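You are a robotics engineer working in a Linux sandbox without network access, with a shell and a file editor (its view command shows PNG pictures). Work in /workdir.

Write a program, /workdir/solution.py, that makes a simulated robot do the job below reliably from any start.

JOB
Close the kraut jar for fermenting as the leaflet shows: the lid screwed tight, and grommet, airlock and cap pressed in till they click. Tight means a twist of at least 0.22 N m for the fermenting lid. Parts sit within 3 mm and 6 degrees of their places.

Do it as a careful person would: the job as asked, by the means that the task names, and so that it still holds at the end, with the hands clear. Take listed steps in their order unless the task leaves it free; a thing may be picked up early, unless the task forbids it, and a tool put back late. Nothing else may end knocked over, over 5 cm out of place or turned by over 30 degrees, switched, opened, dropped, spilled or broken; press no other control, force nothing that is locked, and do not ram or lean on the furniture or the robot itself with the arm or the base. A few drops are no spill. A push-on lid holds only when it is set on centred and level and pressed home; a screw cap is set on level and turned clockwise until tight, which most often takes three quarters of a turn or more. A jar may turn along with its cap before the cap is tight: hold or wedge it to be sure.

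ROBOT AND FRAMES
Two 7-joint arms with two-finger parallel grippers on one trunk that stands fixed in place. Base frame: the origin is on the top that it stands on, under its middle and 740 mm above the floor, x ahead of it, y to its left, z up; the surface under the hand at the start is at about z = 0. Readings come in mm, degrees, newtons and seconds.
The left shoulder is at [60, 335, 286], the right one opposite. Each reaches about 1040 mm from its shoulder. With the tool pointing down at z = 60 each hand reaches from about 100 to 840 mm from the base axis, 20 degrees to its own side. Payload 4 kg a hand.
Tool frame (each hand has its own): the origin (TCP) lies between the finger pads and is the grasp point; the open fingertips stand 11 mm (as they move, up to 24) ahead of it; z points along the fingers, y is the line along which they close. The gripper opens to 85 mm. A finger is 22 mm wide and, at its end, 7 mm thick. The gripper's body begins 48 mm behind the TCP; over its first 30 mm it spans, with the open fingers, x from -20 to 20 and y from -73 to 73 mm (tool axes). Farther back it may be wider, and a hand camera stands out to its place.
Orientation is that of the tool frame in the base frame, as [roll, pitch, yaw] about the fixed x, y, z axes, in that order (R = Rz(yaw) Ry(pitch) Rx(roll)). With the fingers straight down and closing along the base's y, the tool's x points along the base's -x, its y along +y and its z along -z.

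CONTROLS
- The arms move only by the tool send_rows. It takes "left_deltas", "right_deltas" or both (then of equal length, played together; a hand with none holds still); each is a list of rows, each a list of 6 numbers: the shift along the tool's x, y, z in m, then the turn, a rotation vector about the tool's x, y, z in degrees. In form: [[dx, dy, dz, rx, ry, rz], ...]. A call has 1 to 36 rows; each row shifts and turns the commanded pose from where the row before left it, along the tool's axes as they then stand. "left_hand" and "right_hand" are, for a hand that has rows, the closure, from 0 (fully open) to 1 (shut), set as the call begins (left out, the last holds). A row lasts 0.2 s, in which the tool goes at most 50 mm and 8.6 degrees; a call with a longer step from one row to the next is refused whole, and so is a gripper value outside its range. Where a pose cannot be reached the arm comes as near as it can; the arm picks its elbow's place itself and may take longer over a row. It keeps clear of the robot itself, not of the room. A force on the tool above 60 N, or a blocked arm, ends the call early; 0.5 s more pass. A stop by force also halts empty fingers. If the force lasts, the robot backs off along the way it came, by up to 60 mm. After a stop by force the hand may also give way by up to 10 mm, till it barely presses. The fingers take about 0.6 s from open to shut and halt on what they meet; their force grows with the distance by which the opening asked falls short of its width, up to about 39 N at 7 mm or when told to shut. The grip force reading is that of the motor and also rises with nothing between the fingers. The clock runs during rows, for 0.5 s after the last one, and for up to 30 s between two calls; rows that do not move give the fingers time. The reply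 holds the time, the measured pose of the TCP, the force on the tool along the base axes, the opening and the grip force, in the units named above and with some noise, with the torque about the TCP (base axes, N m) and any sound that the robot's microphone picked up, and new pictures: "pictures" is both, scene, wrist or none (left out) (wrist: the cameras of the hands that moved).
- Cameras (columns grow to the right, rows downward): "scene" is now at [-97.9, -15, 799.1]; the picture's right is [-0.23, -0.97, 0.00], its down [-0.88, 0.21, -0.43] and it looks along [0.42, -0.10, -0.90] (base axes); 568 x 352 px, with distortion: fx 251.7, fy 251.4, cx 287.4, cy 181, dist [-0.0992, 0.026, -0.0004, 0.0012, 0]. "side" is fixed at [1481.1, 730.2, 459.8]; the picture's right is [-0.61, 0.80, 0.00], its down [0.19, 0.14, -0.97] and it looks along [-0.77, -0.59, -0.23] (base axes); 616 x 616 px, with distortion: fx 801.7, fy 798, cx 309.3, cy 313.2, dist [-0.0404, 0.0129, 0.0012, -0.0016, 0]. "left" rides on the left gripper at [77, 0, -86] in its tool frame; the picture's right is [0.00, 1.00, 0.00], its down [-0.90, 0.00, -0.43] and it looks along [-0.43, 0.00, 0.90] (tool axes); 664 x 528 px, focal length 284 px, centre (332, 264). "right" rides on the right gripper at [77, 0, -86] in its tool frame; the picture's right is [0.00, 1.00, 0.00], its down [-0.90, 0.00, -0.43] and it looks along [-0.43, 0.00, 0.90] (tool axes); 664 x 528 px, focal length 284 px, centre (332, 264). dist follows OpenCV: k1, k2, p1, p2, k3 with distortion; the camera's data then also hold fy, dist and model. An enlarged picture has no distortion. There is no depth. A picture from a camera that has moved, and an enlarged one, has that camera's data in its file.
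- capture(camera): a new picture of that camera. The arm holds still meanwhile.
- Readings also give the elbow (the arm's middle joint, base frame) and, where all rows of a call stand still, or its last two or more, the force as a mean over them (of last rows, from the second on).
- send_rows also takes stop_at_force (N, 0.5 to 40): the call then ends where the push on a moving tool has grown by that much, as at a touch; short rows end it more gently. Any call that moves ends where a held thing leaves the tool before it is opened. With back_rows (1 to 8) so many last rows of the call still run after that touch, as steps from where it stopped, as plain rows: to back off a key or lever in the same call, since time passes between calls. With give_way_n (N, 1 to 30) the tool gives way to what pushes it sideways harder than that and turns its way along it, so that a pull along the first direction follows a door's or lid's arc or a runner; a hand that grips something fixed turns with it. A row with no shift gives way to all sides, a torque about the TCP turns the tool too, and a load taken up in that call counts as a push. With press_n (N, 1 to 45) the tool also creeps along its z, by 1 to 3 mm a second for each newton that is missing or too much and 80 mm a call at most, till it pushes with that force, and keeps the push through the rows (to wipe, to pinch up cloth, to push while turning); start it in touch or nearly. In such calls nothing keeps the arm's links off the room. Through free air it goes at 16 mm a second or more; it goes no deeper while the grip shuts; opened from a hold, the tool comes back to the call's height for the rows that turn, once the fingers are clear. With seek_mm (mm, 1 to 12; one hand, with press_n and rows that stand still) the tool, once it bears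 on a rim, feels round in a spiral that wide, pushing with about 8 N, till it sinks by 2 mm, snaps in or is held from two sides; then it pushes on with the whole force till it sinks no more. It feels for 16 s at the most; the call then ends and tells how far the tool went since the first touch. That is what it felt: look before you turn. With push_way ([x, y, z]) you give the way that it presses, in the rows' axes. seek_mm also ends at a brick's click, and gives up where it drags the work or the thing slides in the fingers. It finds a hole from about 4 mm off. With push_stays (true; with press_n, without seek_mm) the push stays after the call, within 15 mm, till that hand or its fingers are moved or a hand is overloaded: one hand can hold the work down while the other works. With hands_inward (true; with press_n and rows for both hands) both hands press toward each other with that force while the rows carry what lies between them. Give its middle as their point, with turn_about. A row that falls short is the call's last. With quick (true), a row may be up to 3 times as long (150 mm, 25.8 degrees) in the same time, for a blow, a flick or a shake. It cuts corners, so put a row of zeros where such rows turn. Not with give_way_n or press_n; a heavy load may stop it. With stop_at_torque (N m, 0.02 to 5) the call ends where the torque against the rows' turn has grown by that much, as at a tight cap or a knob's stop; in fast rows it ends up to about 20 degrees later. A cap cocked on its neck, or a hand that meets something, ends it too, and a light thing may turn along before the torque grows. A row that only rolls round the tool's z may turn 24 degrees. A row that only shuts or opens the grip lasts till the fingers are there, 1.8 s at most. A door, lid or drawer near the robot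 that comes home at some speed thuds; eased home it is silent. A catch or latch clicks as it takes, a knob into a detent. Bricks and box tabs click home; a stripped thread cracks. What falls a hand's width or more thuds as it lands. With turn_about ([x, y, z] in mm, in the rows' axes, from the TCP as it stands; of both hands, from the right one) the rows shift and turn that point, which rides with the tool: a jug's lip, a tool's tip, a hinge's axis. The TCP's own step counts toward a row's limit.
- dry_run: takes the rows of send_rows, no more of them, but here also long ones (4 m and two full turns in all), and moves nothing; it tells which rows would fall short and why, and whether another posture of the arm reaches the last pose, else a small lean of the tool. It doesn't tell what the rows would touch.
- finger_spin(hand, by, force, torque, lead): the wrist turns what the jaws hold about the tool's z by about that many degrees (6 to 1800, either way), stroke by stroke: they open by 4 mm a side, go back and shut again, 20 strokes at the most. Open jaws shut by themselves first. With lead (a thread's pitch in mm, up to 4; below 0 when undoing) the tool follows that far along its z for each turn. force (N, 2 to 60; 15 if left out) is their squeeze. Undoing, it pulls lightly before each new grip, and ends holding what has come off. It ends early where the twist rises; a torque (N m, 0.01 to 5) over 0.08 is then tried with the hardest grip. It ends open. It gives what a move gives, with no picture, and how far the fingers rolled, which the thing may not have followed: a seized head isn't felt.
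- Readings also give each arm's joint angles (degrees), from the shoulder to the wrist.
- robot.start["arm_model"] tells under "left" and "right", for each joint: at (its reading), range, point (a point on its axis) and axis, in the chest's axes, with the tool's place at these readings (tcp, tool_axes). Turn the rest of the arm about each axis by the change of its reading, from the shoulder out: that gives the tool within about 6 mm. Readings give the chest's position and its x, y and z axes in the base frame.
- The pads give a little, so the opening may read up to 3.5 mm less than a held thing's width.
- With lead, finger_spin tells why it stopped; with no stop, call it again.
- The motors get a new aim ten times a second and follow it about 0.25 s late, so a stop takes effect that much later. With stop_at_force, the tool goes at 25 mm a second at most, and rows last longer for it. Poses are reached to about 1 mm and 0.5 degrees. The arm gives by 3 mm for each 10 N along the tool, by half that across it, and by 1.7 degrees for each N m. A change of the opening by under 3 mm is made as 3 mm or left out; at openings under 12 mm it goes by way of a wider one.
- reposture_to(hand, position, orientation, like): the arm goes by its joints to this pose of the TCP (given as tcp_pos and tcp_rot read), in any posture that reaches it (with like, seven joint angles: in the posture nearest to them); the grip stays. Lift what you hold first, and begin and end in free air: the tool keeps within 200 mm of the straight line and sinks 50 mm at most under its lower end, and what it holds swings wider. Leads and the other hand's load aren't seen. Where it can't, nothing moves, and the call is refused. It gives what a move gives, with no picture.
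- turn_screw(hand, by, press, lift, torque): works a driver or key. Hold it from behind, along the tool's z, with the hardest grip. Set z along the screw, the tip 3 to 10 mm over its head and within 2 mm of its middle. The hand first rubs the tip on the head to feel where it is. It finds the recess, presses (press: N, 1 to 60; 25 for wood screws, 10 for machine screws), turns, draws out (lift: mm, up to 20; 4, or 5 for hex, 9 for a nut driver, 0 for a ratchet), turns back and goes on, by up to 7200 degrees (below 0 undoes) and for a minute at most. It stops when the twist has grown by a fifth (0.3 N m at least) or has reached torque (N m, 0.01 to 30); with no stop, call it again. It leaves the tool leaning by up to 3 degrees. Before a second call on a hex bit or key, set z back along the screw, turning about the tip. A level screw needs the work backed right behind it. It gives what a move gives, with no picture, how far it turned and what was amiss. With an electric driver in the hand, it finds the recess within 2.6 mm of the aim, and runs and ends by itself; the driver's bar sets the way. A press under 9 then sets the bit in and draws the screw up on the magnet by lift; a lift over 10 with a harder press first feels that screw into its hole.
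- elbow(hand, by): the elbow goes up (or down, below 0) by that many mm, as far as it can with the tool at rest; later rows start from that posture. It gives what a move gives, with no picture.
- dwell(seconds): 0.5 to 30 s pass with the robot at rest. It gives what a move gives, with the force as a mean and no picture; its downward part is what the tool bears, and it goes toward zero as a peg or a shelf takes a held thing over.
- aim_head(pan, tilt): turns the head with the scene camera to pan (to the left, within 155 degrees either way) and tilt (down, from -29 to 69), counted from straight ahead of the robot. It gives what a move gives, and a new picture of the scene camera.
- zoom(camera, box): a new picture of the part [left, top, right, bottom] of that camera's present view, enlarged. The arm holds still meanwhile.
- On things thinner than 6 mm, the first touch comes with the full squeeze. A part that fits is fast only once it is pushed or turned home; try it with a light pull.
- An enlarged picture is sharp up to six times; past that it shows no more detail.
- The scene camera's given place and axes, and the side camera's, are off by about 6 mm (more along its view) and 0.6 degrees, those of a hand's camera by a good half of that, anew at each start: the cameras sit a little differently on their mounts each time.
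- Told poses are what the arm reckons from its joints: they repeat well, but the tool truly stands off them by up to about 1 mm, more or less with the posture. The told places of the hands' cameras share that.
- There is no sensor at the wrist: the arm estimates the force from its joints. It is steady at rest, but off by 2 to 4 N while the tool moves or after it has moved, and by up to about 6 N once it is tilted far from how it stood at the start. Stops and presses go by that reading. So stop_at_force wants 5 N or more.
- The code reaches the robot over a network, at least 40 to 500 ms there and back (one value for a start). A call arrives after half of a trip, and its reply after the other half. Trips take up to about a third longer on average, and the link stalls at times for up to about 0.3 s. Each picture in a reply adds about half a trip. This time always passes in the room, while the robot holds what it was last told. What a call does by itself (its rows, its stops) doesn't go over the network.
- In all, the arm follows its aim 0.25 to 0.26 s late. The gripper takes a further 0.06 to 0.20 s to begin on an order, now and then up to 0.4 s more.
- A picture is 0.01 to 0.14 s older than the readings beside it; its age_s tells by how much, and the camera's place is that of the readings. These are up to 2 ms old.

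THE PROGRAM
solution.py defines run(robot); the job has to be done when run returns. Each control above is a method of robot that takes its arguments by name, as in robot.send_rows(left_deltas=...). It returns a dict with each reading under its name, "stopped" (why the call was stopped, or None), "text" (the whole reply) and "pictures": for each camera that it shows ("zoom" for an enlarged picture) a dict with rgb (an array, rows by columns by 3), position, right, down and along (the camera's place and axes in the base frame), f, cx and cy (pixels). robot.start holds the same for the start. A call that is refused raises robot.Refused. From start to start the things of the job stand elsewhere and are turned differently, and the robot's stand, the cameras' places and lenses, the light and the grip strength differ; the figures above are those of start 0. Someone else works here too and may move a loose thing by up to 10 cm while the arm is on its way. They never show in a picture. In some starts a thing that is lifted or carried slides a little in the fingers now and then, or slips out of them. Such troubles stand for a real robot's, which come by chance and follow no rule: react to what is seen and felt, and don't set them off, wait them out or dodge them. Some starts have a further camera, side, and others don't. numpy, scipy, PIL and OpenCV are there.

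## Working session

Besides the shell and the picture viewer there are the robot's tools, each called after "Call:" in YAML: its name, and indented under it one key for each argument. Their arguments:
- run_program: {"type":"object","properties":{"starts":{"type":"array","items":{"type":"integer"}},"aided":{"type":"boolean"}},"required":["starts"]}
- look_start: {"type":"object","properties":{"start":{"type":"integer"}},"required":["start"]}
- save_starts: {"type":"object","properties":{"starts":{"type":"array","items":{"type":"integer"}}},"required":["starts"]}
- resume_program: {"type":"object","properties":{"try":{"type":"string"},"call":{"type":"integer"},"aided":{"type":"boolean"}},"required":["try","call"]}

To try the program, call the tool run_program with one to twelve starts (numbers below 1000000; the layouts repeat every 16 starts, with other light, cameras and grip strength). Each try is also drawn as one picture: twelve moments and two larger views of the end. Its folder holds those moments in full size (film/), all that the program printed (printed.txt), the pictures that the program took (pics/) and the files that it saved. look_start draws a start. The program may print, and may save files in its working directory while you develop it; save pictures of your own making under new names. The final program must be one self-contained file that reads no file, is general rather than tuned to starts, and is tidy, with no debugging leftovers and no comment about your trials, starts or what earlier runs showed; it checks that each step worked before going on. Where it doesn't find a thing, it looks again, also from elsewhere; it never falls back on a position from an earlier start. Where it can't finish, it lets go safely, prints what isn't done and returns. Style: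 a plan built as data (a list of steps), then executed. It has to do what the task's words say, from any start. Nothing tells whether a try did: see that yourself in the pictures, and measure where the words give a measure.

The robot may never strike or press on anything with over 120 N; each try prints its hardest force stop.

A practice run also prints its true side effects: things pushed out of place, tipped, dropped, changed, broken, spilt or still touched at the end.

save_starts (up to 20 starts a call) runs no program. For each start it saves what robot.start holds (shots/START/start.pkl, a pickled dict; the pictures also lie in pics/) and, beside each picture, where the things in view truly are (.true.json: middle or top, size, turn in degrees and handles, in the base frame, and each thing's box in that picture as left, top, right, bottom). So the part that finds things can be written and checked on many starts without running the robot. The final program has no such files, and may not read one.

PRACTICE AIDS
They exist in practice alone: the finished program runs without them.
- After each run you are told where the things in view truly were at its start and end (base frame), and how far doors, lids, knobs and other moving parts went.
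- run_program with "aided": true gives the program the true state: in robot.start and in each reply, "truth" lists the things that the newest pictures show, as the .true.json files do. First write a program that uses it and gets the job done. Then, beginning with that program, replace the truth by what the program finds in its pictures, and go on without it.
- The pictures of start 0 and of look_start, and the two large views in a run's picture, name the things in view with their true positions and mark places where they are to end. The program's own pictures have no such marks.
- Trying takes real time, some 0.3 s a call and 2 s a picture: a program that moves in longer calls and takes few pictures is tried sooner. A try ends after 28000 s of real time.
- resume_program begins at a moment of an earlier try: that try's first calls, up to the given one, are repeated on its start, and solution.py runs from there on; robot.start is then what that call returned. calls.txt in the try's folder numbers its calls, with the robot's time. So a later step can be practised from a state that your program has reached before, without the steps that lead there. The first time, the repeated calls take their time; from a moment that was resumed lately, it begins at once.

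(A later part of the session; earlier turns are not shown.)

```bash
cd /workdir/dev; cat p7_crew.py p5_arm.py
```

```text
# ----------------------------------------------------------------------------- getting about and looking

class Crew:
    """Both arms in their room: how they get about, and how they find and measure things."""

    def __init__(self, robot):
        self.link, self.refusal, self.head = Link(robot), robot.Refused, Mount()
        self.arms = [Arm(self.link, side) for side in ("right", "left")]
        self.room, self.active = Room(self.arms), self.arms[0]
        self.offsets = {arm: np.zeros(3) for arm in self.arms}

    def follow_route(self, arm, posture, tool=None):
        barred = []
        while len(barred) < 4:
            trip = (arm, arm.posture, posture, hand_cloud(arm.gap, arm.part, arm.held), [arm.part], barred)
            way = self.room.route(*trip) or self.room.route(*trip, margin=12)
            if way is None:
                break
            for node in way:
                if not arm.swing(node, tool if node is posture else None):
                    barred.append((arm.posture, node))
                    break
            else:
                return
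        raise Setback(f"the {arm.side} arm has no clear way")

    def park(self, arm):
        if np.abs(arm.posture - self.room.parking(arm)).max() > 5:
            arm.back_out()
            self.follow_route(arm, self.room.parking(arm))

    def travel(self, reach):
        """Bring an arm to a hover pose. Only one arm is out at a time."""
        if reach.arm is not self.active:
            self.park(self.active)
        self.active = reach.arm
        self.follow_route(reach.arm, reach.posture, reach.hover)

    def lookout(self, arm, place, yaw):
        tool = Pose(place, hand_axes(yaw))
        return self.room.reach(arm, tool, tool, hand_cloud(85), self.room.solids(arm), least=20)

    def tour(self, place, count, arms=None, target=None):
        """Take an arm to up to count lookouts over a place, each turned well away from the others
        and with a free sight of the target, if there is one."""
        inward = unit((self.room.where[JAR].p - place) * [1, 1, 0])
        for shift in (0 * UP, UP * 60, inward * 80 + UP * 40, inward * 160 + UP * 80, inward * 260 + UP * 100):
            left = [reach for arm in arms or self.arms for yaw in YAWS[::2] if (reach := self.lookout(arm, place + shift, yaw))]
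            left = [reach for reach in left if target is None or reach.sight(target, self.room.solids(reach.arm)) > 3]
            if left:
                break
        while left and count:
            reach = min(left, key=lambda r: r.cost + 0.1 * np.abs(r.posture - r.arm.posture).sum())
            left.remove(reach)
            if self.room.route(reach.arm, reach.arm.posture, reach.posture, hand_cloud(85)):
                self.travel(reach)
                yield reach.arm
                left = [r for r in left if r.arm is reach.arm and angle_between(r.tool.R[:, 0], reach.tool.R[:, 0]) > 85]
                count -= 1

    def look_from_head(self, pan):
        return View(self.link.call("aim_head", pan=pan, tilt=58)["pictures"]["scene"], self.head)

    def round_the_jar(self, arm, height, turns):
        """Take an arm over the jar, with its camera at these turns from the arm's own direction."""
        jar = self.room.where[JAR].p
        for extra in turns:
            for change in (0, 25, -25):
                reach = self.lookout(arm, jar + UP * height, bearing(jar - arm.chain.shoulder) + extra + change)
                if reach is not None and self.room.route(arm, arm.posture, reach.posture, hand_cloud(85)):
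                    self.travel(reach)
                    yield
                    break

    def unfold(self, arm):
        """Swing the elbow to the inside, clear of what is beside the robot, with the hand kept low on the way."""
        goal = self.room.aloft(arm, 470, 20)
        highest = max(tool.p[2] for tool in arm.chain.place([arm.posture, goal])[2])
        for posture in np.linspace(arm.posture, goal, 2 + int(np.abs(goal - arm.posture)[:6].max() / 30))[1:]:
            while arm.chain.place([posture])[2][0].p[2] > highest + 1:
                posture += vec(0, 0, 0, 1, 0, -1, 0) * np.sign(posture)
            arm.swing(posture)

    def survey(self):
        """Find the jar, the leaflet and the parts, and learn how each hand's camera sits."""
        room = self.room
        for arm in self.arms:
            self.unfold(arm)
            room.marks.append(arm.pose.p[:2])
            arm.swing(room.parking(arm))
            arm.look()
        overviews, wide, close = [], [], {arm: [] for arm in self.arms}
        for pan in (0, -40, 40):
            overviews.append(self.look_from_head(pan))
            jar = jar_place(overviews[-1:])
            if jar is not None:
                break
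        else:
            jar = jar_place([arm.last_view for arm in self.arms])
        if jar is None:
            raise Stuck("the jar is not to be seen")
        room.note(JAR, Pose(jar))
        for arm in self.arms:
            wide += [arm.look() for _ in self.round_the_jar(arm, 380, (-135, -45, 45, 135))]
        room.note(JAR, Pose(jar_place(wide + overviews)))
        leaflet = find_leaflet(overviews + wide, room.where[JAR].p)
        leaflet = leaflet or find_leaflet([self.look_from_head(pan) for pan in (-40, 40)] + wide, room.where[JAR].p)
        if leaflet is not None:
            room.note(LEAFLET, leaflet)
        for arm in self.arms[::-1]:
            for _ in self.round_the_jar(arm, 220, (135, 15, -105) if arm is self.arms[1] else (-105, 15, 135)):
                wide.append(arm.look())
                close[arm].append(arm.look_closely(room.where[JAR].p + UP * 100, 80))
        self.take_stock(wide, close)

    def take_stock(self, wide, close):
        room, groups = self.room, {}
        for thing in ON_TABLE:
            found = [s for view in wide for s in sightings(view, thing, thing.tilts[:1], self.accounted(view, thing))]
            group = agreed(found, thing.shape)
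            if len(group) >= 3:
                groups[thing] = group
                room.where[thing] = max(group, key=lambda s: s.score).pose
        jars = {}
        for arm in self.arms:
            calibrate(arm.mount, [(thing.shape, group) for thing, group in groups.items() if thing.tilts[0] == 0])
            jars[arm] = fit_jar(close[arm], room.where[JAR].p)
        room.note(JAR, Pose(np.mean([jar.p for jar in jars.values()], 0), jars[self.arms[0]].R))
        self.offsets = {arm: jar.p - room.where[JAR].p for arm, jar in jars.items()}
        for thing, group in groups.items():
            room.note(thing, best_fit(thing, group)[1])

    def accounted(self, view, thing):
        """The mask of what other things, whose places are known, cover in a picture."""
        mask = np.zeros(view.rgb.shape[:2], np.uint8)
        for other, pose in self.room.where.items():
            if other is not thing:
                mask |= cv2.dilate(view.cover(other.shape, pose).astype(np.uint8), np.ones((5, 5) if other is LEAFLET else (1, 1)))
        return mask > 0

    def search(self, thing, near):
        """Look for a thing on the table from one lookout after another, the nearest first."""
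        room = self.room
        room.where.pop(thing, None)
        self.active.open_to(85)
        grid = np.mgrid[150:800:210, -330:331:220, 0:1].reshape(3, -1).T.astype(float)
        grid = grid[room.beyond_known(grid) < 120]
        for place in [near * [1, 1, 0], *sorted(grid, key=lambda place: np.linalg.norm(place - near))]:
            views = [arm.look() for arm in self.tour(place + UP * 290, 3)]
            found = [s for view in views for s in sightings(view, thing, thing.tilts, self.accounted(view, thing))]
            for _ in range(2):
                group = agreed(found, thing.shape)
                if group:
                    middle = group[0].pose.carry(thing.shape.middle)
                    if self.make_sure(thing, middle, group):
                        return
                    found = [s for s in found if np.linalg.norm(s.pose.carry(thing.shape.middle) - middle) > 22]
        raise Stuck(f"the {thing.name} is not to be found")

    def make_sure(self, thing, middle, hints):
        """Look at a hinted place from close by and from several sides, and note the thing if it rests there."""
        views = [arm.look_closely(middle, thing.shape.radius + 40) for arm in self.tour(middle + UP * 130, 3, target=middle)]
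        found = [s for view in views
                 for s in sightings(view, thing, thing.tilts, self.accounted(view, thing), near=middle, within=40)]
        found = found or [Sighting(view, hint.pose, hint.score) for view in views for hint in hints]
        if found:
            score, pose = best_fit(thing, found)
            if score > 0.55:
                self.room.note(thing, pose)
        return thing in self.room.where

    def known(self, arm, thing):
        """A thing's pose as this arm reckons it."""
        return self.room.where[thing].shifted(self.offsets[arm])

    def learn(self, arm, thing, pose):
        self.room.where[thing] = pose.shifted(-self.offsets[arm])

    def screens(self, arm, thing):
        """The things that may hide parts of a thing from this arm's camera."""
        place = self.room.where[thing].p
        near = [other for other, pose in self.room.where.items()
                if other not in (thing, LEAFLET, arm.part) and np.linalg.norm((pose.p - place)[:2]) < 130]
        in_hand = [(arm.part.shape, arm.pose @ arm.held)] if arm.part else []
        return [(other.shape, self.known(arm, other)) for other in near] + in_hand

    def measure(self, arm, thing):
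        """Measure a thing anew from where the arm stands; tell how well the picture bears it out."""
        shape, pose, screens = thing.shape, self.known(arm, thing), self.screens(arm, thing)
        view = arm.look_closely(pose.carry(shape.middle), max(shape.radius, shape.height / 2) + 22)
        if pose.p[2] > 60:
            fit = fit_raised([view], shape, pose, screens, play=0.3)
            score, sight = match(view, thing, fit, screens), unit(fit.p - view.camera.p) * [1, 1, 0]
            fit = fit.shifted(0.7 * (sight @ sight) * ((pose.p - fit.p) @ sight) * sight)  # a flat view tells little of depth
        else:
            score, fit = best_rest([view], thing, [pose], 8, screens)
        if score > 0.45:
            self.learn(arm, thing, fit)
        return score

    def measure_in_hand(self, arm):
        shape = arm.part.shape
        view = arm.look_closely((arm.pose @ arm.held).carry(shape.middle), max(shape.radius, shape.height / 2) + 18)
        score, held = fit_in_hand(view, arm.part, arm.held)
        if score > 0.5:
            arm.held = held
        return score

    def inspect(self, part, ledges):
        """Measure a part on the jar from two sides; tell how well the pictures bear it out. If it is not
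        where it was put, it may stand aside on one of the ledges (heights)."""
        arm, shape = self.active, part.shape
        pose, screens = self.known(arm, part), self.screens(arm, part)
        arm.open_to(85)
        top = max(135, pose.p[2] + shape.height)
        views = [arm.look_closely(pose.carry(shape.middle), max(shape.radius, shape.height / 2) + 22)
                 for _ in self.tour(vec(*pose.p[:2], top + 60), 2, [arm])]
        if not views:
            raise Setback(f"the {arm.side} hand does not get over the jar")
        fits, shaded = [], part is not self.room.stack[-1]
        for start, reach in [(pose, 5)] + [(Pose(vec(*pose.p[:2], z)), reach) for z in ledges for reach in (10, 28)]:
            fit = fit_raised(views, shape, start, screens, reach=reach)
            fits.append((np.mean([edge_support(view, shape, fit, screens) if shaded else match(view, part, fit, screens)
                                  for view in views]), fit))
            if fits[-1][0] > 0.68:
                break
        score, pose = max(fits, key=lambda fit: fit[0])
        if score > 0.45:
            self.learn(arm, part, pose)
        return score


# ----------------------------------------------------------------------------- the arms

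class Setback(Exception):
    """Something did not work out, and the step has to be taken up again."""


class Stuck(Exception):
    """The job cannot be finished."""


class Chain:
    """The joints of one arm: where its links stand at given angles, and which angles reach a pose."""

    def __init__(self, model, chest):
        self.at, self.limits = np.array(model["at"]), np.array(model["range"])
        self.points = chest.carry(model["point"])
        self.axes = np.array([chest.R @ unit(np.array(axis)) for axis in model["axis"]])
        self.tool = chest @ Pose(model["tcp"], np.array(model["tool_axes"]).T)
        points, axes, tools = self.place(np.zeros((1, 7)))
        self.signs = np.sign([axes[0, joint, 1 if joint % 2 else 2] for joint in range(7)])
        self.upright_tool = tools[0].R
        self.shoulder = vec(*points[0, 0, :2], points[0, 1, 2])
        self.upper, self.fore, self.hand = np.diff(np.r_[points[0, 1::2, 2], tools[0].p[2]])

    def place(self, postures):
        """For each posture: a point and the axis of every joint, and the tool's pose."""
        R, shift = np.tile(np.eye(3), (len(postures), 1, 1)), np.zeros((len(postures), 3))
        points, axes = [], []
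        for point, axis, change in zip(self.points, self.axes, (np.asarray(postures) - self.at).T):
            points.append(R @ point + shift)
            axes.append(R @ axis)
            R = R @ Rotation.from_rotvec(np.outer(change, axis), degrees=True).as_matrix()
            shift = points[-1] - R @ point
        return np.stack(points, 1), np.stack(axes, 1), [Pose(*frame) @ self.tool for frame in zip(shift, R)]

    def margin(self, posture):
        return float(np.minimum(posture - self.limits[:, 0], self.limits[:, 1] - posture).min())

    def solve(self, tool, swivel=0.0, like=np.zeros(7)):
        """Elbow-up angles for a tool pose, or None; swivel turns the upper arm out of the wrist's direction."""
        wrist = tool.p - tool.z * self.hand - self.shoulder
        first = wrap(bearing(wrist) + swivel)
        out = wrist @ heading(first)
        cosine = (wrist @ wrist + self.upper ** 2 - self.fore ** 2) / (2 * self.upper * np.hypot(out, wrist[2]))
        if abs(cosine) > 1:
            return None
        second = bearing((wrist[2], out)) - np.degrees(np.arccos(cosine))
        R = turn(UP * first) @ turn((0, second, 0))
        fore = R.T @ wrist - UP * self.upper
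        third, fourth = bearing(fore), angle_between(UP, fore)
        rest = (R @ turn(UP * third) @ turn((0, fourth, 0))).T @ tool.R @ self.upright_tool.T
        fifth, sixth, seventh = bearing(rest[:, 2]), angle_between(UP, rest[:, 2]), bearing(rest[2] * [-1, 1, 0])
        postures = [wrap(vec(first, second, third, fourth, fifth + flip, sixth * side, seventh + flip)) * self.signs
                    for flip, side in ((0, 1), (180, -1))]
        return min((q for q in postures if self.margin(q) > 4), key=lambda q: np.abs(q - like).sum(), default=None)

    def swivel(self, posture):
        wrist = self.place([posture])[0][0, 5] - self.shoulder
        return wrap(posture[0] * self.signs[0] - bearing(wrist))


class Link:
    """The robot with its newest readings. clicks counts the fits heard to snap home, less those heard to pop out."""

    def __init__(self, robot):
        self.robot, self.readings, self.clicks = robot, dict(robot.start), 0

    def call(self, control, **arguments):
        reply = getattr(self.robot, control)(**arguments)
        self.readings.update(reply)
        heard = str(reply.get("heard", ""))
        self.clicks += heard.count("snap") - heard.count("pop")
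        return reply


class Arm:
    """One arm with its gripper and camera. aim is the pose last commanded, way_out the pose in free air that it
    went in from, and held the pose of the part in its fingers, in the tool frame."""

    STILL = [0.0] * 6
    GIVE = 0.6    # mm by which the aim lies deeper than the tool for each newton that it presses
    SPLAY = 0.25  # the share of a downward push that the yielding joints turn outward

    def __init__(self, link, side):
        self.link, self.side, self.mount = link, side, Mount()
        chest = Pose(link.readings["chest position"], np.array(link.readings["chest axes"]).T)
        self.chain = Chain(link.readings["arm_model"][side], chest)
        self.aim, self.way_out, self.part, self.held, self.last_view = self.pose, None, None, None, None

    def reading(self, name):
        return np.array(self.link.readings[f"{self.side}_{name}"], float)

    @property
    def pose(self):
        return Pose(self.reading("tcp_pos"), Rotation.from_euler("xyz", self.reading("tcp_rot"), degrees=True).as_matrix())

    @property
    def posture(self):
        return self.reading("joint angles")

    @property
    def gap(self):
        return float(self.reading("finger_gap"))

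    def still_holds(self):
        width = self.part.grip.width
        return self.reading("grip_force") > 2 and 0.4 * width < self.gap < width + 15

    def outcome(self, reply):
        """Why a call ended early, if it did. A lost part is a setback."""
        stopped = reply["stopped"]
        if stopped:
            self.aim = self.pose
        if self.part is not None and not self.still_holds():
            part, self.part = self.part, None
            raise Setback(f"the {part.name} left the fingers")
        return stopped

    def send(self, rows, **options):
        return self.outcome(self.link.call("send_rows", **{f"{self.side}_deltas": rows}, **options))

    def rows_to(self, target, pace):
        step = self.aim.step_to(target)
        count = int(max(1, np.ceil(np.linalg.norm(step[:3]) / pace), np.ceil(np.linalg.norm(step[3:]) / 6)))
        frames = [self.aim.nudged(step * row / count).R for row in range(count)]
        return [np.r_[R.T @ step[:3] / 1000 / count, R.T @ step[3:] / count].tolist() for R in frames]

    def move(self, target, pace=30.0, stop_at_force=None):
        """Go straight to a pose. With stop_at_force, tell whether a touch ended the way."""
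        options = {"stop_at_force": stop_at_force} if stop_at_force else {}
        for _ in range(8):
            rows, rest = self.rows_to(target, pace), self.aim.step_to(target)
            self.aim = self.aim.nudged(rest * min(1, 36 / len(rows)))
            stopped = self.send(rows[:36], **options)
            if stopped and stop_at_force and "as was asked" in stopped:
                return True
            if stopped and "left the tool" not in stopped:
                raise Setback(f"the {self.side} arm was {stopped}")
            if not stopped and len(rows) <= 36:
                if stop_at_force or np.linalg.norm(self.pose.p - target.p) < 2.5:
                    return False
                self.aim = self.pose
        raise Setback(f"the {self.side} arm does not get on")

    def swing(self, posture, tool=None):
        """Go straight in the joints to a posture in free air, and tell whether the robot allowed it.
        Short hops keep it from taking ways of its own."""
        for stride in (35 if self.part else 60, 12):
            change = np.abs(posture - self.posture) * np.r_[np.ones(6), 0.7 if self.part else 0.2]
            hops = np.linspace(self.posture, posture, 2 + int(change.max() / stride))[1:]
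            tools = self.chain.place(hops)[2]
            try:
                for hop, pose in zip(hops, tools[:-1] + [tool or tools[-1]]):
                    reply = self.link.call("reposture_to", hand=self.side, position=pose.p.tolist(),
                                           orientation=roll_pitch_yaw(pose.R), like=hop.tolist())
                    self.aim = pose
                    stopped = self.outcome(reply)
                    if stopped and "left the tool" not in stopped:
                        raise Setback(f"the {self.side} arm was {stopped}")
                return True
            except self.link.robot.Refused:
                continue
        return False

    def open_to(self, gap):
        self.send([self.STILL], **{f"{self.side}_hand": float(np.clip(1 - gap / 85, 0, 1))})

    def grip(self, part, pose):
        """Shut the fingers on a part that rests at a pose; they draw it to their middle."""
        grip = part.grip
        self.open_to(0)
        if not grip.width - grip.squashes - 4.5 < self.gap < grip.width + 3:
            raise Setback(f"the fingers shut to {self.gap:.0f} mm and not on the {part.name}")
        held = self.pose.inverse() @ pose
        aside = held.carry(UP * grip.level)[1]
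        self.part, self.held = part, held.shifted(vec(0, np.sign(aside) * grip.beside - aside, 0))

    def let_go(self):
        part, self.part = self.part, None
        self.open_to(max(self.gap, part.grip.width) + 10)

    def back_out(self):
        if self.way_out is not None:
            way_out, self.way_out = self.way_out, None
            self.move(way_out)

    def press(self, force, splay=SPLAY, **options):
        """Push down with a force, which stays on until the next move. Aiming inward keeps side loads off the work."""
        way = unit(splay * unit((self.chain.shoulder - self.pose.p) * [1, 1, 0]) - UP)
        self.send([self.STILL] * 5, press_n=force, push_way=(way @ self.aim.R).tolist(), **options)
        self.aim = Pose(self.pose.p + way * self.GIVE * force, self.aim.R)

    def look(self):
        picture = self.link.call("capture", camera=self.side)["pictures"][self.side]
        self.last_view = View(picture, self.mount, self.pose, self.gap)
        return self.last_view

    def look_closely(self, point, radius):
        """An enlarged picture of what lies within a radius of a point."""
        wide, camera = self.last_view, self.pose @ self.last_view.tool.inverse() @ self.last_view.camera
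        half = np.minimum(max(45, radius * wide.f / camera.local(point)[2]) / wide.size[1], 0.5) * wide.size
        middle = np.clip(wide.project(point, camera), half, wide.size - half)
        box = np.r_[middle - half, middle + half].round().astype(int).tolist()
        return View(self.link.call("zoom", camera=self.side, box=box)["pictures"]["zoom"], self.mount, self.pose, self.gap)
```

```bash
cd /workdir/dev; cat p0_head.py p1_geom.py p2_shapes.py p2b_parts.py trace.py
```

```text
"""Close the kraut jar: plate, weight, seal, lid, grommet, airlock cup, bell and cap, in the leaflet's order.

Lengths are in mm, angles in degrees and forces in N. Things are found by colour and measured by fitting their
outlines to the edges in the pictures. The list PLAN near the end holds the steps that run() carries out.
"""

import heapq
from dataclasses import dataclass
from functools import cached_property
from itertools import product
from typing import Callable

import cv2
import numpy as np
from scipy.optimize import least_squares
from scipy.spatial.transform import Rotation

# ----------------------------------------------------------------------------- geometry

UP = np.array([0.0, 0.0, 1.0])


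def vec(*values):
    return np.array(values, float)


def unit(v):
    return v / max(np.linalg.norm(v), 1e-12)


def heading(degrees):
    return vec(np.cos(np.radians(degrees)), np.sin(np.radians(degrees)), 0)


def bearing(v):
    return float(np.degrees(np.arctan2(v[1], v[0])))


def wrap(degrees):
    return (degrees + 180) % 360 - 180


def angle_between(a, b):
    return float(np.degrees(np.arccos(np.clip(unit(a) @ unit(b), -1, 1))))


def turn(rotation_vector):
    """Rotation matrix of a rotation vector in degrees."""
    return cv2.Rodrigues(np.radians(np.asarray(rotation_vector, float)))[0]


def turn_onto(a, b):
    """The smallest rotation that takes the direction a to the direction b."""
    axis = np.cross(a, b)
    if np.linalg.norm(axis) < 1e-9:
        axis = np.cross(a, vec(0.6, 0.8, 0.01))
    return turn(unit(axis) * angle_between(a, b))


def roll_pitch_yaw(R):
    yaw = bearing(R[:, 0])
    rest = turn(-UP * yaw) @ R
    return [bearing((rest[1, 1], -rest[1, 2])), bearing((rest[0, 0], -rest[2, 0])), yaw]


class Pose:
    """A rigid placement: origin p (mm) and axes R."""

    def __init__(self, p=(0, 0, 0), R=np.eye(3)):
        self.p, self.R = np.array(p, float), np.array(R, float)

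    def __matmul__(self, other):
        return Pose(self.p + self.R @ other.p, self.R @ other.R)

    @property
    def z(self):
        return self.R[:, 2]

    def inverse(self):
        return Pose(-self.R.T @ self.p, self.R.T)

    def carry(self, points):
        return np.asarray(points) @ self.R.T + self.p

    def local(self, points):
        return (np.asarray(points) - self.p) @ self.R

    def shifted(self, by):
        return Pose(self.p + by, self.R)

    def nudged(self, step, about=(0, 0, 0)):
        """Shifted by step[:3] and turned by step[3:] (degrees) about one of its own points."""
        R = turn(step[3:]) @ self.R
        return Pose(self.carry(about) + step[:3] - R @ np.asarray(about, float), R)

    def step_to(self, other):
        return np.r_[other.p - self.p, Rotation.from_matrix(other.R @ self.R.T).as_rotvec(degrees=True)]


def hand_axes(yaw, lean=0.0):
    """Tool axes with the fingers down, the camera toward yaw and the wrist leaning over to the camera's side."""
    x = heading(yaw)
    return turn(np.cross(UP, x) * lean) @ np.c_[x, np.cross(-UP, x), -UP]


# ----------------------------------------------------------------------------- shapes

def ring(radius, z, count=None, centre=(0, 0)):
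    """Points and tangents of a level circle."""
    a = np.linspace(0, 2 * np.pi, count or int(np.clip(radius * 4, 24, 110)), endpoint=False)
    points = np.c_[centre[0] + radius * np.cos(a), centre[1] + radius * np.sin(a), np.full(len(a), float(z))]
    return points, np.c_[-np.sin(a), np.cos(a), 0 * a]


def line(a, b, spacing=2.0):
    """Points and tangents of a straight edge."""
    a, b = np.asarray(a, float), np.asarray(b, float)
    count = max(2, int(np.linalg.norm(b - a) / spacing))
    return a + (np.arange(count)[:, None] + 0.5) / count * (b - a), np.tile(unit(b - a), (count, 1))


def loop(corners, spacing=2.0):
    return [line(a, b, spacing) for a, b in zip(corners, np.roll(corners, -1, 0))]


def joined(curves):
    return np.vstack([c[0] for c in curves]), np.vstack([c[1] for c in curves])


class Shape:
    """A solid with its edges, faces and points spread over its skin, in its own frame, standing on z = 0."""

    edges = faces = skin = None
    radius = height = 0.0

    def contours(self, eye):
        return []

    @property
    def middle(self):
        return vec(0, 0, self.height / 2)

    def hides(self, points, eye):
        """Which points lie behind the solid as seen from the eye."""
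        return np.zeros(len(points), bool)

    def outline(self, eye):
        """The edge points, with their tangents, that the eye can see."""
        points, tangents = joined(self.edges + self.contours(eye))
        seen = ~self.hides(points, eye)
        return points[seen], tangents[seen]


class Round(Shape):
    """A turned part. Its profile lists (radius, z) round the section; a third value marks a soft edge."""

    GRID = 5

    def __init__(self, *profile):
        self.profile = np.array([p[:2] for p in profile], float)
        self.radius, self.height = self.profile.max(0)
        self.belly = UP * self.profile[self.profile[:, 0] == self.radius, 1].mean()
        self.edges = [ring(p[0], p[1]) for p in profile if p[0] > 0 and len(p) == 2]
        section = np.zeros((int(self.height * self.GRID) + 9, int(self.radius * self.GRID) + 9), np.uint8)
        corners = self.profile * self.GRID + [0, 4]
        cv2.fillPoly(section, [np.round(corners).astype(np.int32)], 1)
        self.section = cv2.erode(section, np.ones((3, 3), np.uint8)) > 0
        rings = np.array([ring(r, z, 28)[0] for r, z in self.profile])
        onward = np.roll(rings, -1, 0)
        self.faces = np.stack([rings, np.roll(rings, -1, 1), np.roll(onward, -1, 1), onward], 2).reshape(-1, 4, 3)
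        spacing = 1.5 + self.radius / 8
        along = np.vstack([side[0] for side in loop(np.c_[self.profile, 0 * self.profile[:, 0]], spacing)])
        self.skin = np.vstack([ring(r, z, 1 + int(5 * r / spacing))[0] for r, z, _ in along if r > 0])

    def resting(self, place, tilt=0.0, yaw=0.0):
        """Its pose on the table, with the middle over a place and the axis tipped over toward yaw."""
        R = turn(np.cross(UP, heading(yaw)) * tilt)
        lowest = (self.profile @ vec(-np.sin(np.radians(tilt)), R[2, 2])).min()
        return Pose(vec(*(place[:2] - (R @ self.middle)[:2]), -lowest), R)

    def hides(self, points, eye):
        way = eye - points
        way /= np.linalg.norm(way, axis=1, keepdims=True)
        probes = points[:, None] + way[:, None] * np.arange(0.9, np.hypot(2 * self.radius, self.height), 1.4)[:, None]
        rows = np.clip(np.round(probes[..., 2] * self.GRID).astype(int) + 4, 0, self.section.shape[0] - 1)
        columns = np.round(np.hypot(probes[..., 0], probes[..., 1]) * self.GRID).astype(int)
        return self.section[rows, np.minimum(columns, self.section.shape[1] - 1)].any(1)

    def contours(self, eye):
        curves = []
        for (r, z), (r_next, z_next) in zip(self.profile, np.roll(self.profile, -1, 0)):
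            if r == r_next and z_next - z > 4 and 0 < r < np.hypot(*eye[:2]):
                spread = np.degrees(np.arccos(r / np.hypot(*eye[:2])))
                for side in (-spread, spread):
                    foot = r * heading(bearing(eye) + side)
                    curves.append(line(foot + UP * z, foot + UP * z_next, 1.5))
        return curves


class Prism(Shape):
    """A convex plan drawn up to a height, with further edges on or above it."""

    def __init__(self, plan, height, extra=(), foot=True):
        low, high = np.c_[plan, np.zeros(len(plan))], np.c_[plan, np.full(len(plan), float(height))]
        self.radius, self.height = np.linalg.norm(plan, axis=1).max(), height
        self.edges = loop(high) + (loop(low) if foot else []) + list(extra)
        self.faces = [high] + list(np.stack([low, np.roll(low, -1, 0), np.roll(high, -1, 0), high], 1))
        self.skin = np.vstack([np.vstack([side[0] for side in loop(high * [k, k, 1], 8.0)]) for k in (0.3, 0.6, 0.9)])
        self.normals = np.cross(np.roll(low, -1, 0) - low, UP)[:, :2]
        self.normals /= np.linalg.norm(self.normals, axis=1, keepdims=True)
        self.offsets = (self.normals * plan).sum(1)

    def resting(self, place, tilt=0.0, yaw=0.0):
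        return Pose(vec(*place[:2], 0), turn(UP * yaw))

    def hides(self, points, eye):
        normals = np.vstack([np.c_[self.normals, 0 * self.offsets], UP, -UP])
        outside = points @ normals.T - (np.r_[self.offsets, self.height, 0] - 0.3)
        rate = (eye - points) @ normals.T + 1e-9
        leave = np.where(rate > 0, -outside / rate, 1).min(1)
        return np.where(rate < 0, -outside / rate, 0).max(1) < leave


class Board(Shape):
    """A leaning sheet: its lower edge lies along x, and it leans back toward y."""

    def __init__(self, width, depth, height):
        self.radius, self.depth, self.height = width / 2, depth, height
        self.faces = [vec(self.radius, depth, height) * [[-1, 0, 0], [1, 0, 0], [1, 1, 1], [-1, 1, 1]]]
        self.edges = loop(self.faces[0], 8.0)


def square(half, corner=0.0):
    """The plan of a square, its corners rounded by that radius."""
    if not corner:
        return half * np.array([[1.0, 1], [-1, 1], [-1, -1], [1, -1]])
    return np.array([((half - corner) * 2 ** 0.5 * heading(quarter + 45) + corner * heading(quarter + a))[:2]
                     for quarter in range(0, 360, 90) for a in np.linspace(0, 90, 6)])


# ----------------------------------------------------------------------------- the things of the job

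@dataclass(frozen=True)
class Grip:
    """Where the fingers take a part: the height on its axis, the width there and how far the tips reach past.
    A ring is taken by its wall, beside the axis, and rubber squashes between the pads."""

    level: float
    width: float
    bite: float
    beside: float = 0.0
    squashes: float = 0.0


@dataclass(frozen=True, eq=False)
class Thing:
    """A thing's look: colour holds ranges of hue, saturation and brightness; tilts are the ways it can rest."""

    name: str
    shape: Shape
    colour: tuple
    tilts: tuple = (0,)
    grip: Grip = None
    dark_hole: bool = False

    @property
    def loose(self):
        return self.grip is not None


SOFT = "soft"
WHITE = ((-60, 300), (0, 0.22), (0.85, 3))
JAR = Thing("jar", Prism(square(44, 20.5), 85, [ring(37, 135), ring(41, 135), ring(37, 106)], foot=False),
            ((-55, 4), (0.2, 0.9), (0.3, 1.6)))
LEAFLET = Thing("leaflet", Board(420, 151, 265), WHITE)
BLOCK = Thing("block", Prism(square(35), 24, [ring(5.75, 24)]), ((20, 32), (0.5, 0.7), (0.6, 1.25)), dark_hole=True)
PLATE = Thing("plate", Round((0, 0), (33, 0), (33, 4), (6, 4, SOFT), (6, 38.5), (4.5, 40), (0, 40)),
              WHITE, (0, 128), Grip(28, 12, 10))
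WEIGHT = Thing("weight", Round((7, 0), (21, 0), (21, 26), (7, 26)),
               ((14, 31), (0.56, 0.95), (0.4, 1.2)), (0, 90), Grip(20, 42, 6), dark_hole=True)
SEAL = Thing("seal", Round((32.5, 0), (35.5, 0), (35.5, 9.5, SOFT), (41, 9.5), (41, 11.5), (32.5, 11.5)),
             ((16, 34), (0.66, 1), (1.0, 3)), (0, 180), Grip(9, 10.8, 6, beside=35.6))
LID = Thing("lid", Round((42, 0), (47, 0), (47, 20), (23, 20), (23, 38), (10.2, 38), (8.9, 36.5), (8.9, 17), (42, 17)),
            ((75, 140), (0.25, 1), (0.2, 1.5)), (0, 180), Grip(30, 46, 7.5))
GROMMET = Thing("grommet", Round((5, 0), (7, 0), (8, 1), (8, 10, SOFT), (14, 10), (14, 20), (6.9, 20), (5.3, 18.5, SOFT)),
                ((-60, 300), (0, 1), (0, 0.48)), (0, 90, 180), Grip(15, 28, 3.5, squashes=10))
CUP = Thing("cup", Round((0, 0), (3.8, 0), (5, 1.2), (5, 20), (19, 20), (19, 69.2), (18.2, 70, SOFT), (16.8, 70, SOFT),
                         (16, 69.2), (16, 23), (5, 23), (5, 62), (3.5, 63.5, SOFT), (0, 63.5)),
            ((-60, 300), (0, 0.26), (0.6, 3)), (90, 180), Grip(47, 38, 12))
BELL = Thing("bell", Round((8.5, 0), (10.9, 0), (10.9, 30.7), (9.7, 32), (0, 32), (0, 29), (8.5, 29)),
             ((35, 56), (0.52, 1), (0.7, 3)), (0, 90, 180), Grip(26, 22, 6))
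CAP = Thing("cap", Round((19.5, 0), (23, 0), (23, 11.7), (21.8, 13), (0, 13), (0, 10), (19.5, 10)),
            ((-12, 17), (0.62, 1), (0.5, 3)), (0, 180), Grip(7, 46, 5))
ON_TABLE = (LID, SEAL, CAP, BELL, PLATE, CUP, GROMMET, BLOCK, WEIGHT)


# ===== DEV TRACE =====
import pickle as _pk, time as _tm, traceback as _tb
np.set_printoptions(precision=1, suppress=True, linewidth=200)
_run = run; _CAP = 650; _PICS = 45
import builtins as _b
_TXT = []
def print(*a, **k):
    _TXT.append(' '.join(map(str, a)))
    if not _TXT[-1].startswith('  ') and 'is in place' not in _TXT[-1] or _ECHO: _b.print(*a, **k)
_ECHO = False
class _Rec:
    def __init__(s, robot):
        s.r, s.Refused, s.start, s.log, s.t = robot, robot.Refused, robot.start, [], 0
        s.log.append(('start', {}, s.pack(robot.start)))
    def pack(s, r):
        r = dict(r)
        r['pictures'] = {k: dict(p, rgb=None) for k, p in (r.get('pictures') or {}).items()}
        return r
    def __getattr__(s, name):
        def f(**k):
            if len(s.log) > _CAP or (name == 'capture' and sum(l[0] == 'capture' for l in s.log) > _PICS): raise RuntimeError('dev cap')
            try: r = getattr(s.r, name)(**k)
            except s.Refused as e:
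                s.log.append((name, k, str(e))); print('   REFUSED', name, e); raise
            s.log.append((name, k, s.pack(r))); s.t = r.get('t', s.t)
            h = k.get('hand') or ('left' if 'left_deltas' in k else 'right')
            if r.get('stopped') or r.get('heard') or 'press_n' in k or name == 'finger_spin':
                print('     #%d %s %s%s' % (len(s.log) - 1, name, 'press %s ' % k['press_n'] if 'press_n' in k else '', r[h + '_tcp_pos']), 'F', r[h + '_wrist_force'], 'gap', r[h + '_finger_gap'], r.get('heard') or '', r.get('fingers rolled') or '', str(r.get('stopped') or '')[:90])
            return r
        return f
_R = [None]
def _pp(p): return '%s tilt %.1f' % (p.p, angle_between(p.z, UP))
def _wrap(cls, name, after):
    f = getattr(cls, name)
    def g(self, *a, **k):
        r = f(self, *a, **k); after(self, r, *a, **k); return r
    setattr(cls, name, g)
def _say(*a): print('  #%d t%.0f' % (len(_R[0].log) - 1, _R[0].t), *a)
def _stock(s, r, *a):
    for th, p in s.room.where.items(): _say('stock', th.name, p.carry(th.shape.middle), round(bearing(p.z if abs(p.z[2]) < .9 else p.R[:, 0])))
    _say('offsets', [(a.side, s.offsets[a], a.mount.error) for a in s.arms])
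_wrap(Crew, 'take_stock', _stock)
_m = Crew.measure
def _measure(s, arm, th):
    old = s.known(arm, th); r = _m(s, arm, th); _say('measure', arm.side, th.name, '%.2f' % r, _pp(s.known(arm, th)), 'change', s.known(arm, th).p - old.p); return r
Crew.measure = _measure
_h = Crew.measure_in_hand
def _hand(s, arm):
    old = arm.held; r = _h(s, arm); _say('in hand', arm.part.name, '%.2f' % r, 'slid', arm.held.p - old.p, 'tipped', old.step_to(arm.held)[3:], 'gap', arm.gap); return r
Crew.measure_in_hand = _hand
_wrap(Crew, 'inspect', lambda s, r, part, *a: _say('inspect', part.name, '%.2f' % r, _pp(s.known(s.active, part)), 'from jar', (s.room.where[part].p - s.room.where[JAR].p)[:2]))
_wrap(Crew, 'make_sure', lambda s, r, th, m, g: _say('make sure', th.name, m, r and _pp(s.room.where[th])))
_wrap(Job, 'plan_take', lambda s, r, st: _say('plan', st.part.name, r.arm.side, 'cost %.0f lean %.0f open %.0f' % (r.cost, angle_between(r.tool.z, -UP), r.opening), r.posture.round()))
_wrap(Job, 'set_down', lambda s, r, arm: _say('set down'))
_wrap(Arm, 'grip', lambda s, r, part, pose: _say('grip', part.name, s.gap, s.reading('grip_force'), s.pose.p, s.held.p))
def run(robot):
    global _ECHO; _ECHO = type(robot).__name__ == 'Fake'
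    rec = _R[0] = _Rec(robot); t0 = _tm.process_time()
    try: _run(rec)
    except Exception: _tb.print_exc(file=__import__('sys').stdout)
    finally:
        if type(robot).__name__ != 'Fake': _pk.dump(rec.log, open('rec.pkl', 'wb')); open('trace.txt', 'w').write('\n'.join(_TXT))
        print('calls', len(rec.log), 'robot t', rec.t, 'cpu %.0f' % (_tm.process_time() - t0), 'heard', [(i, l[2]['heard']) for i, l in enumerate(rec.log) if isinstance(l[2], dict) and l[2].get('heard')])
```

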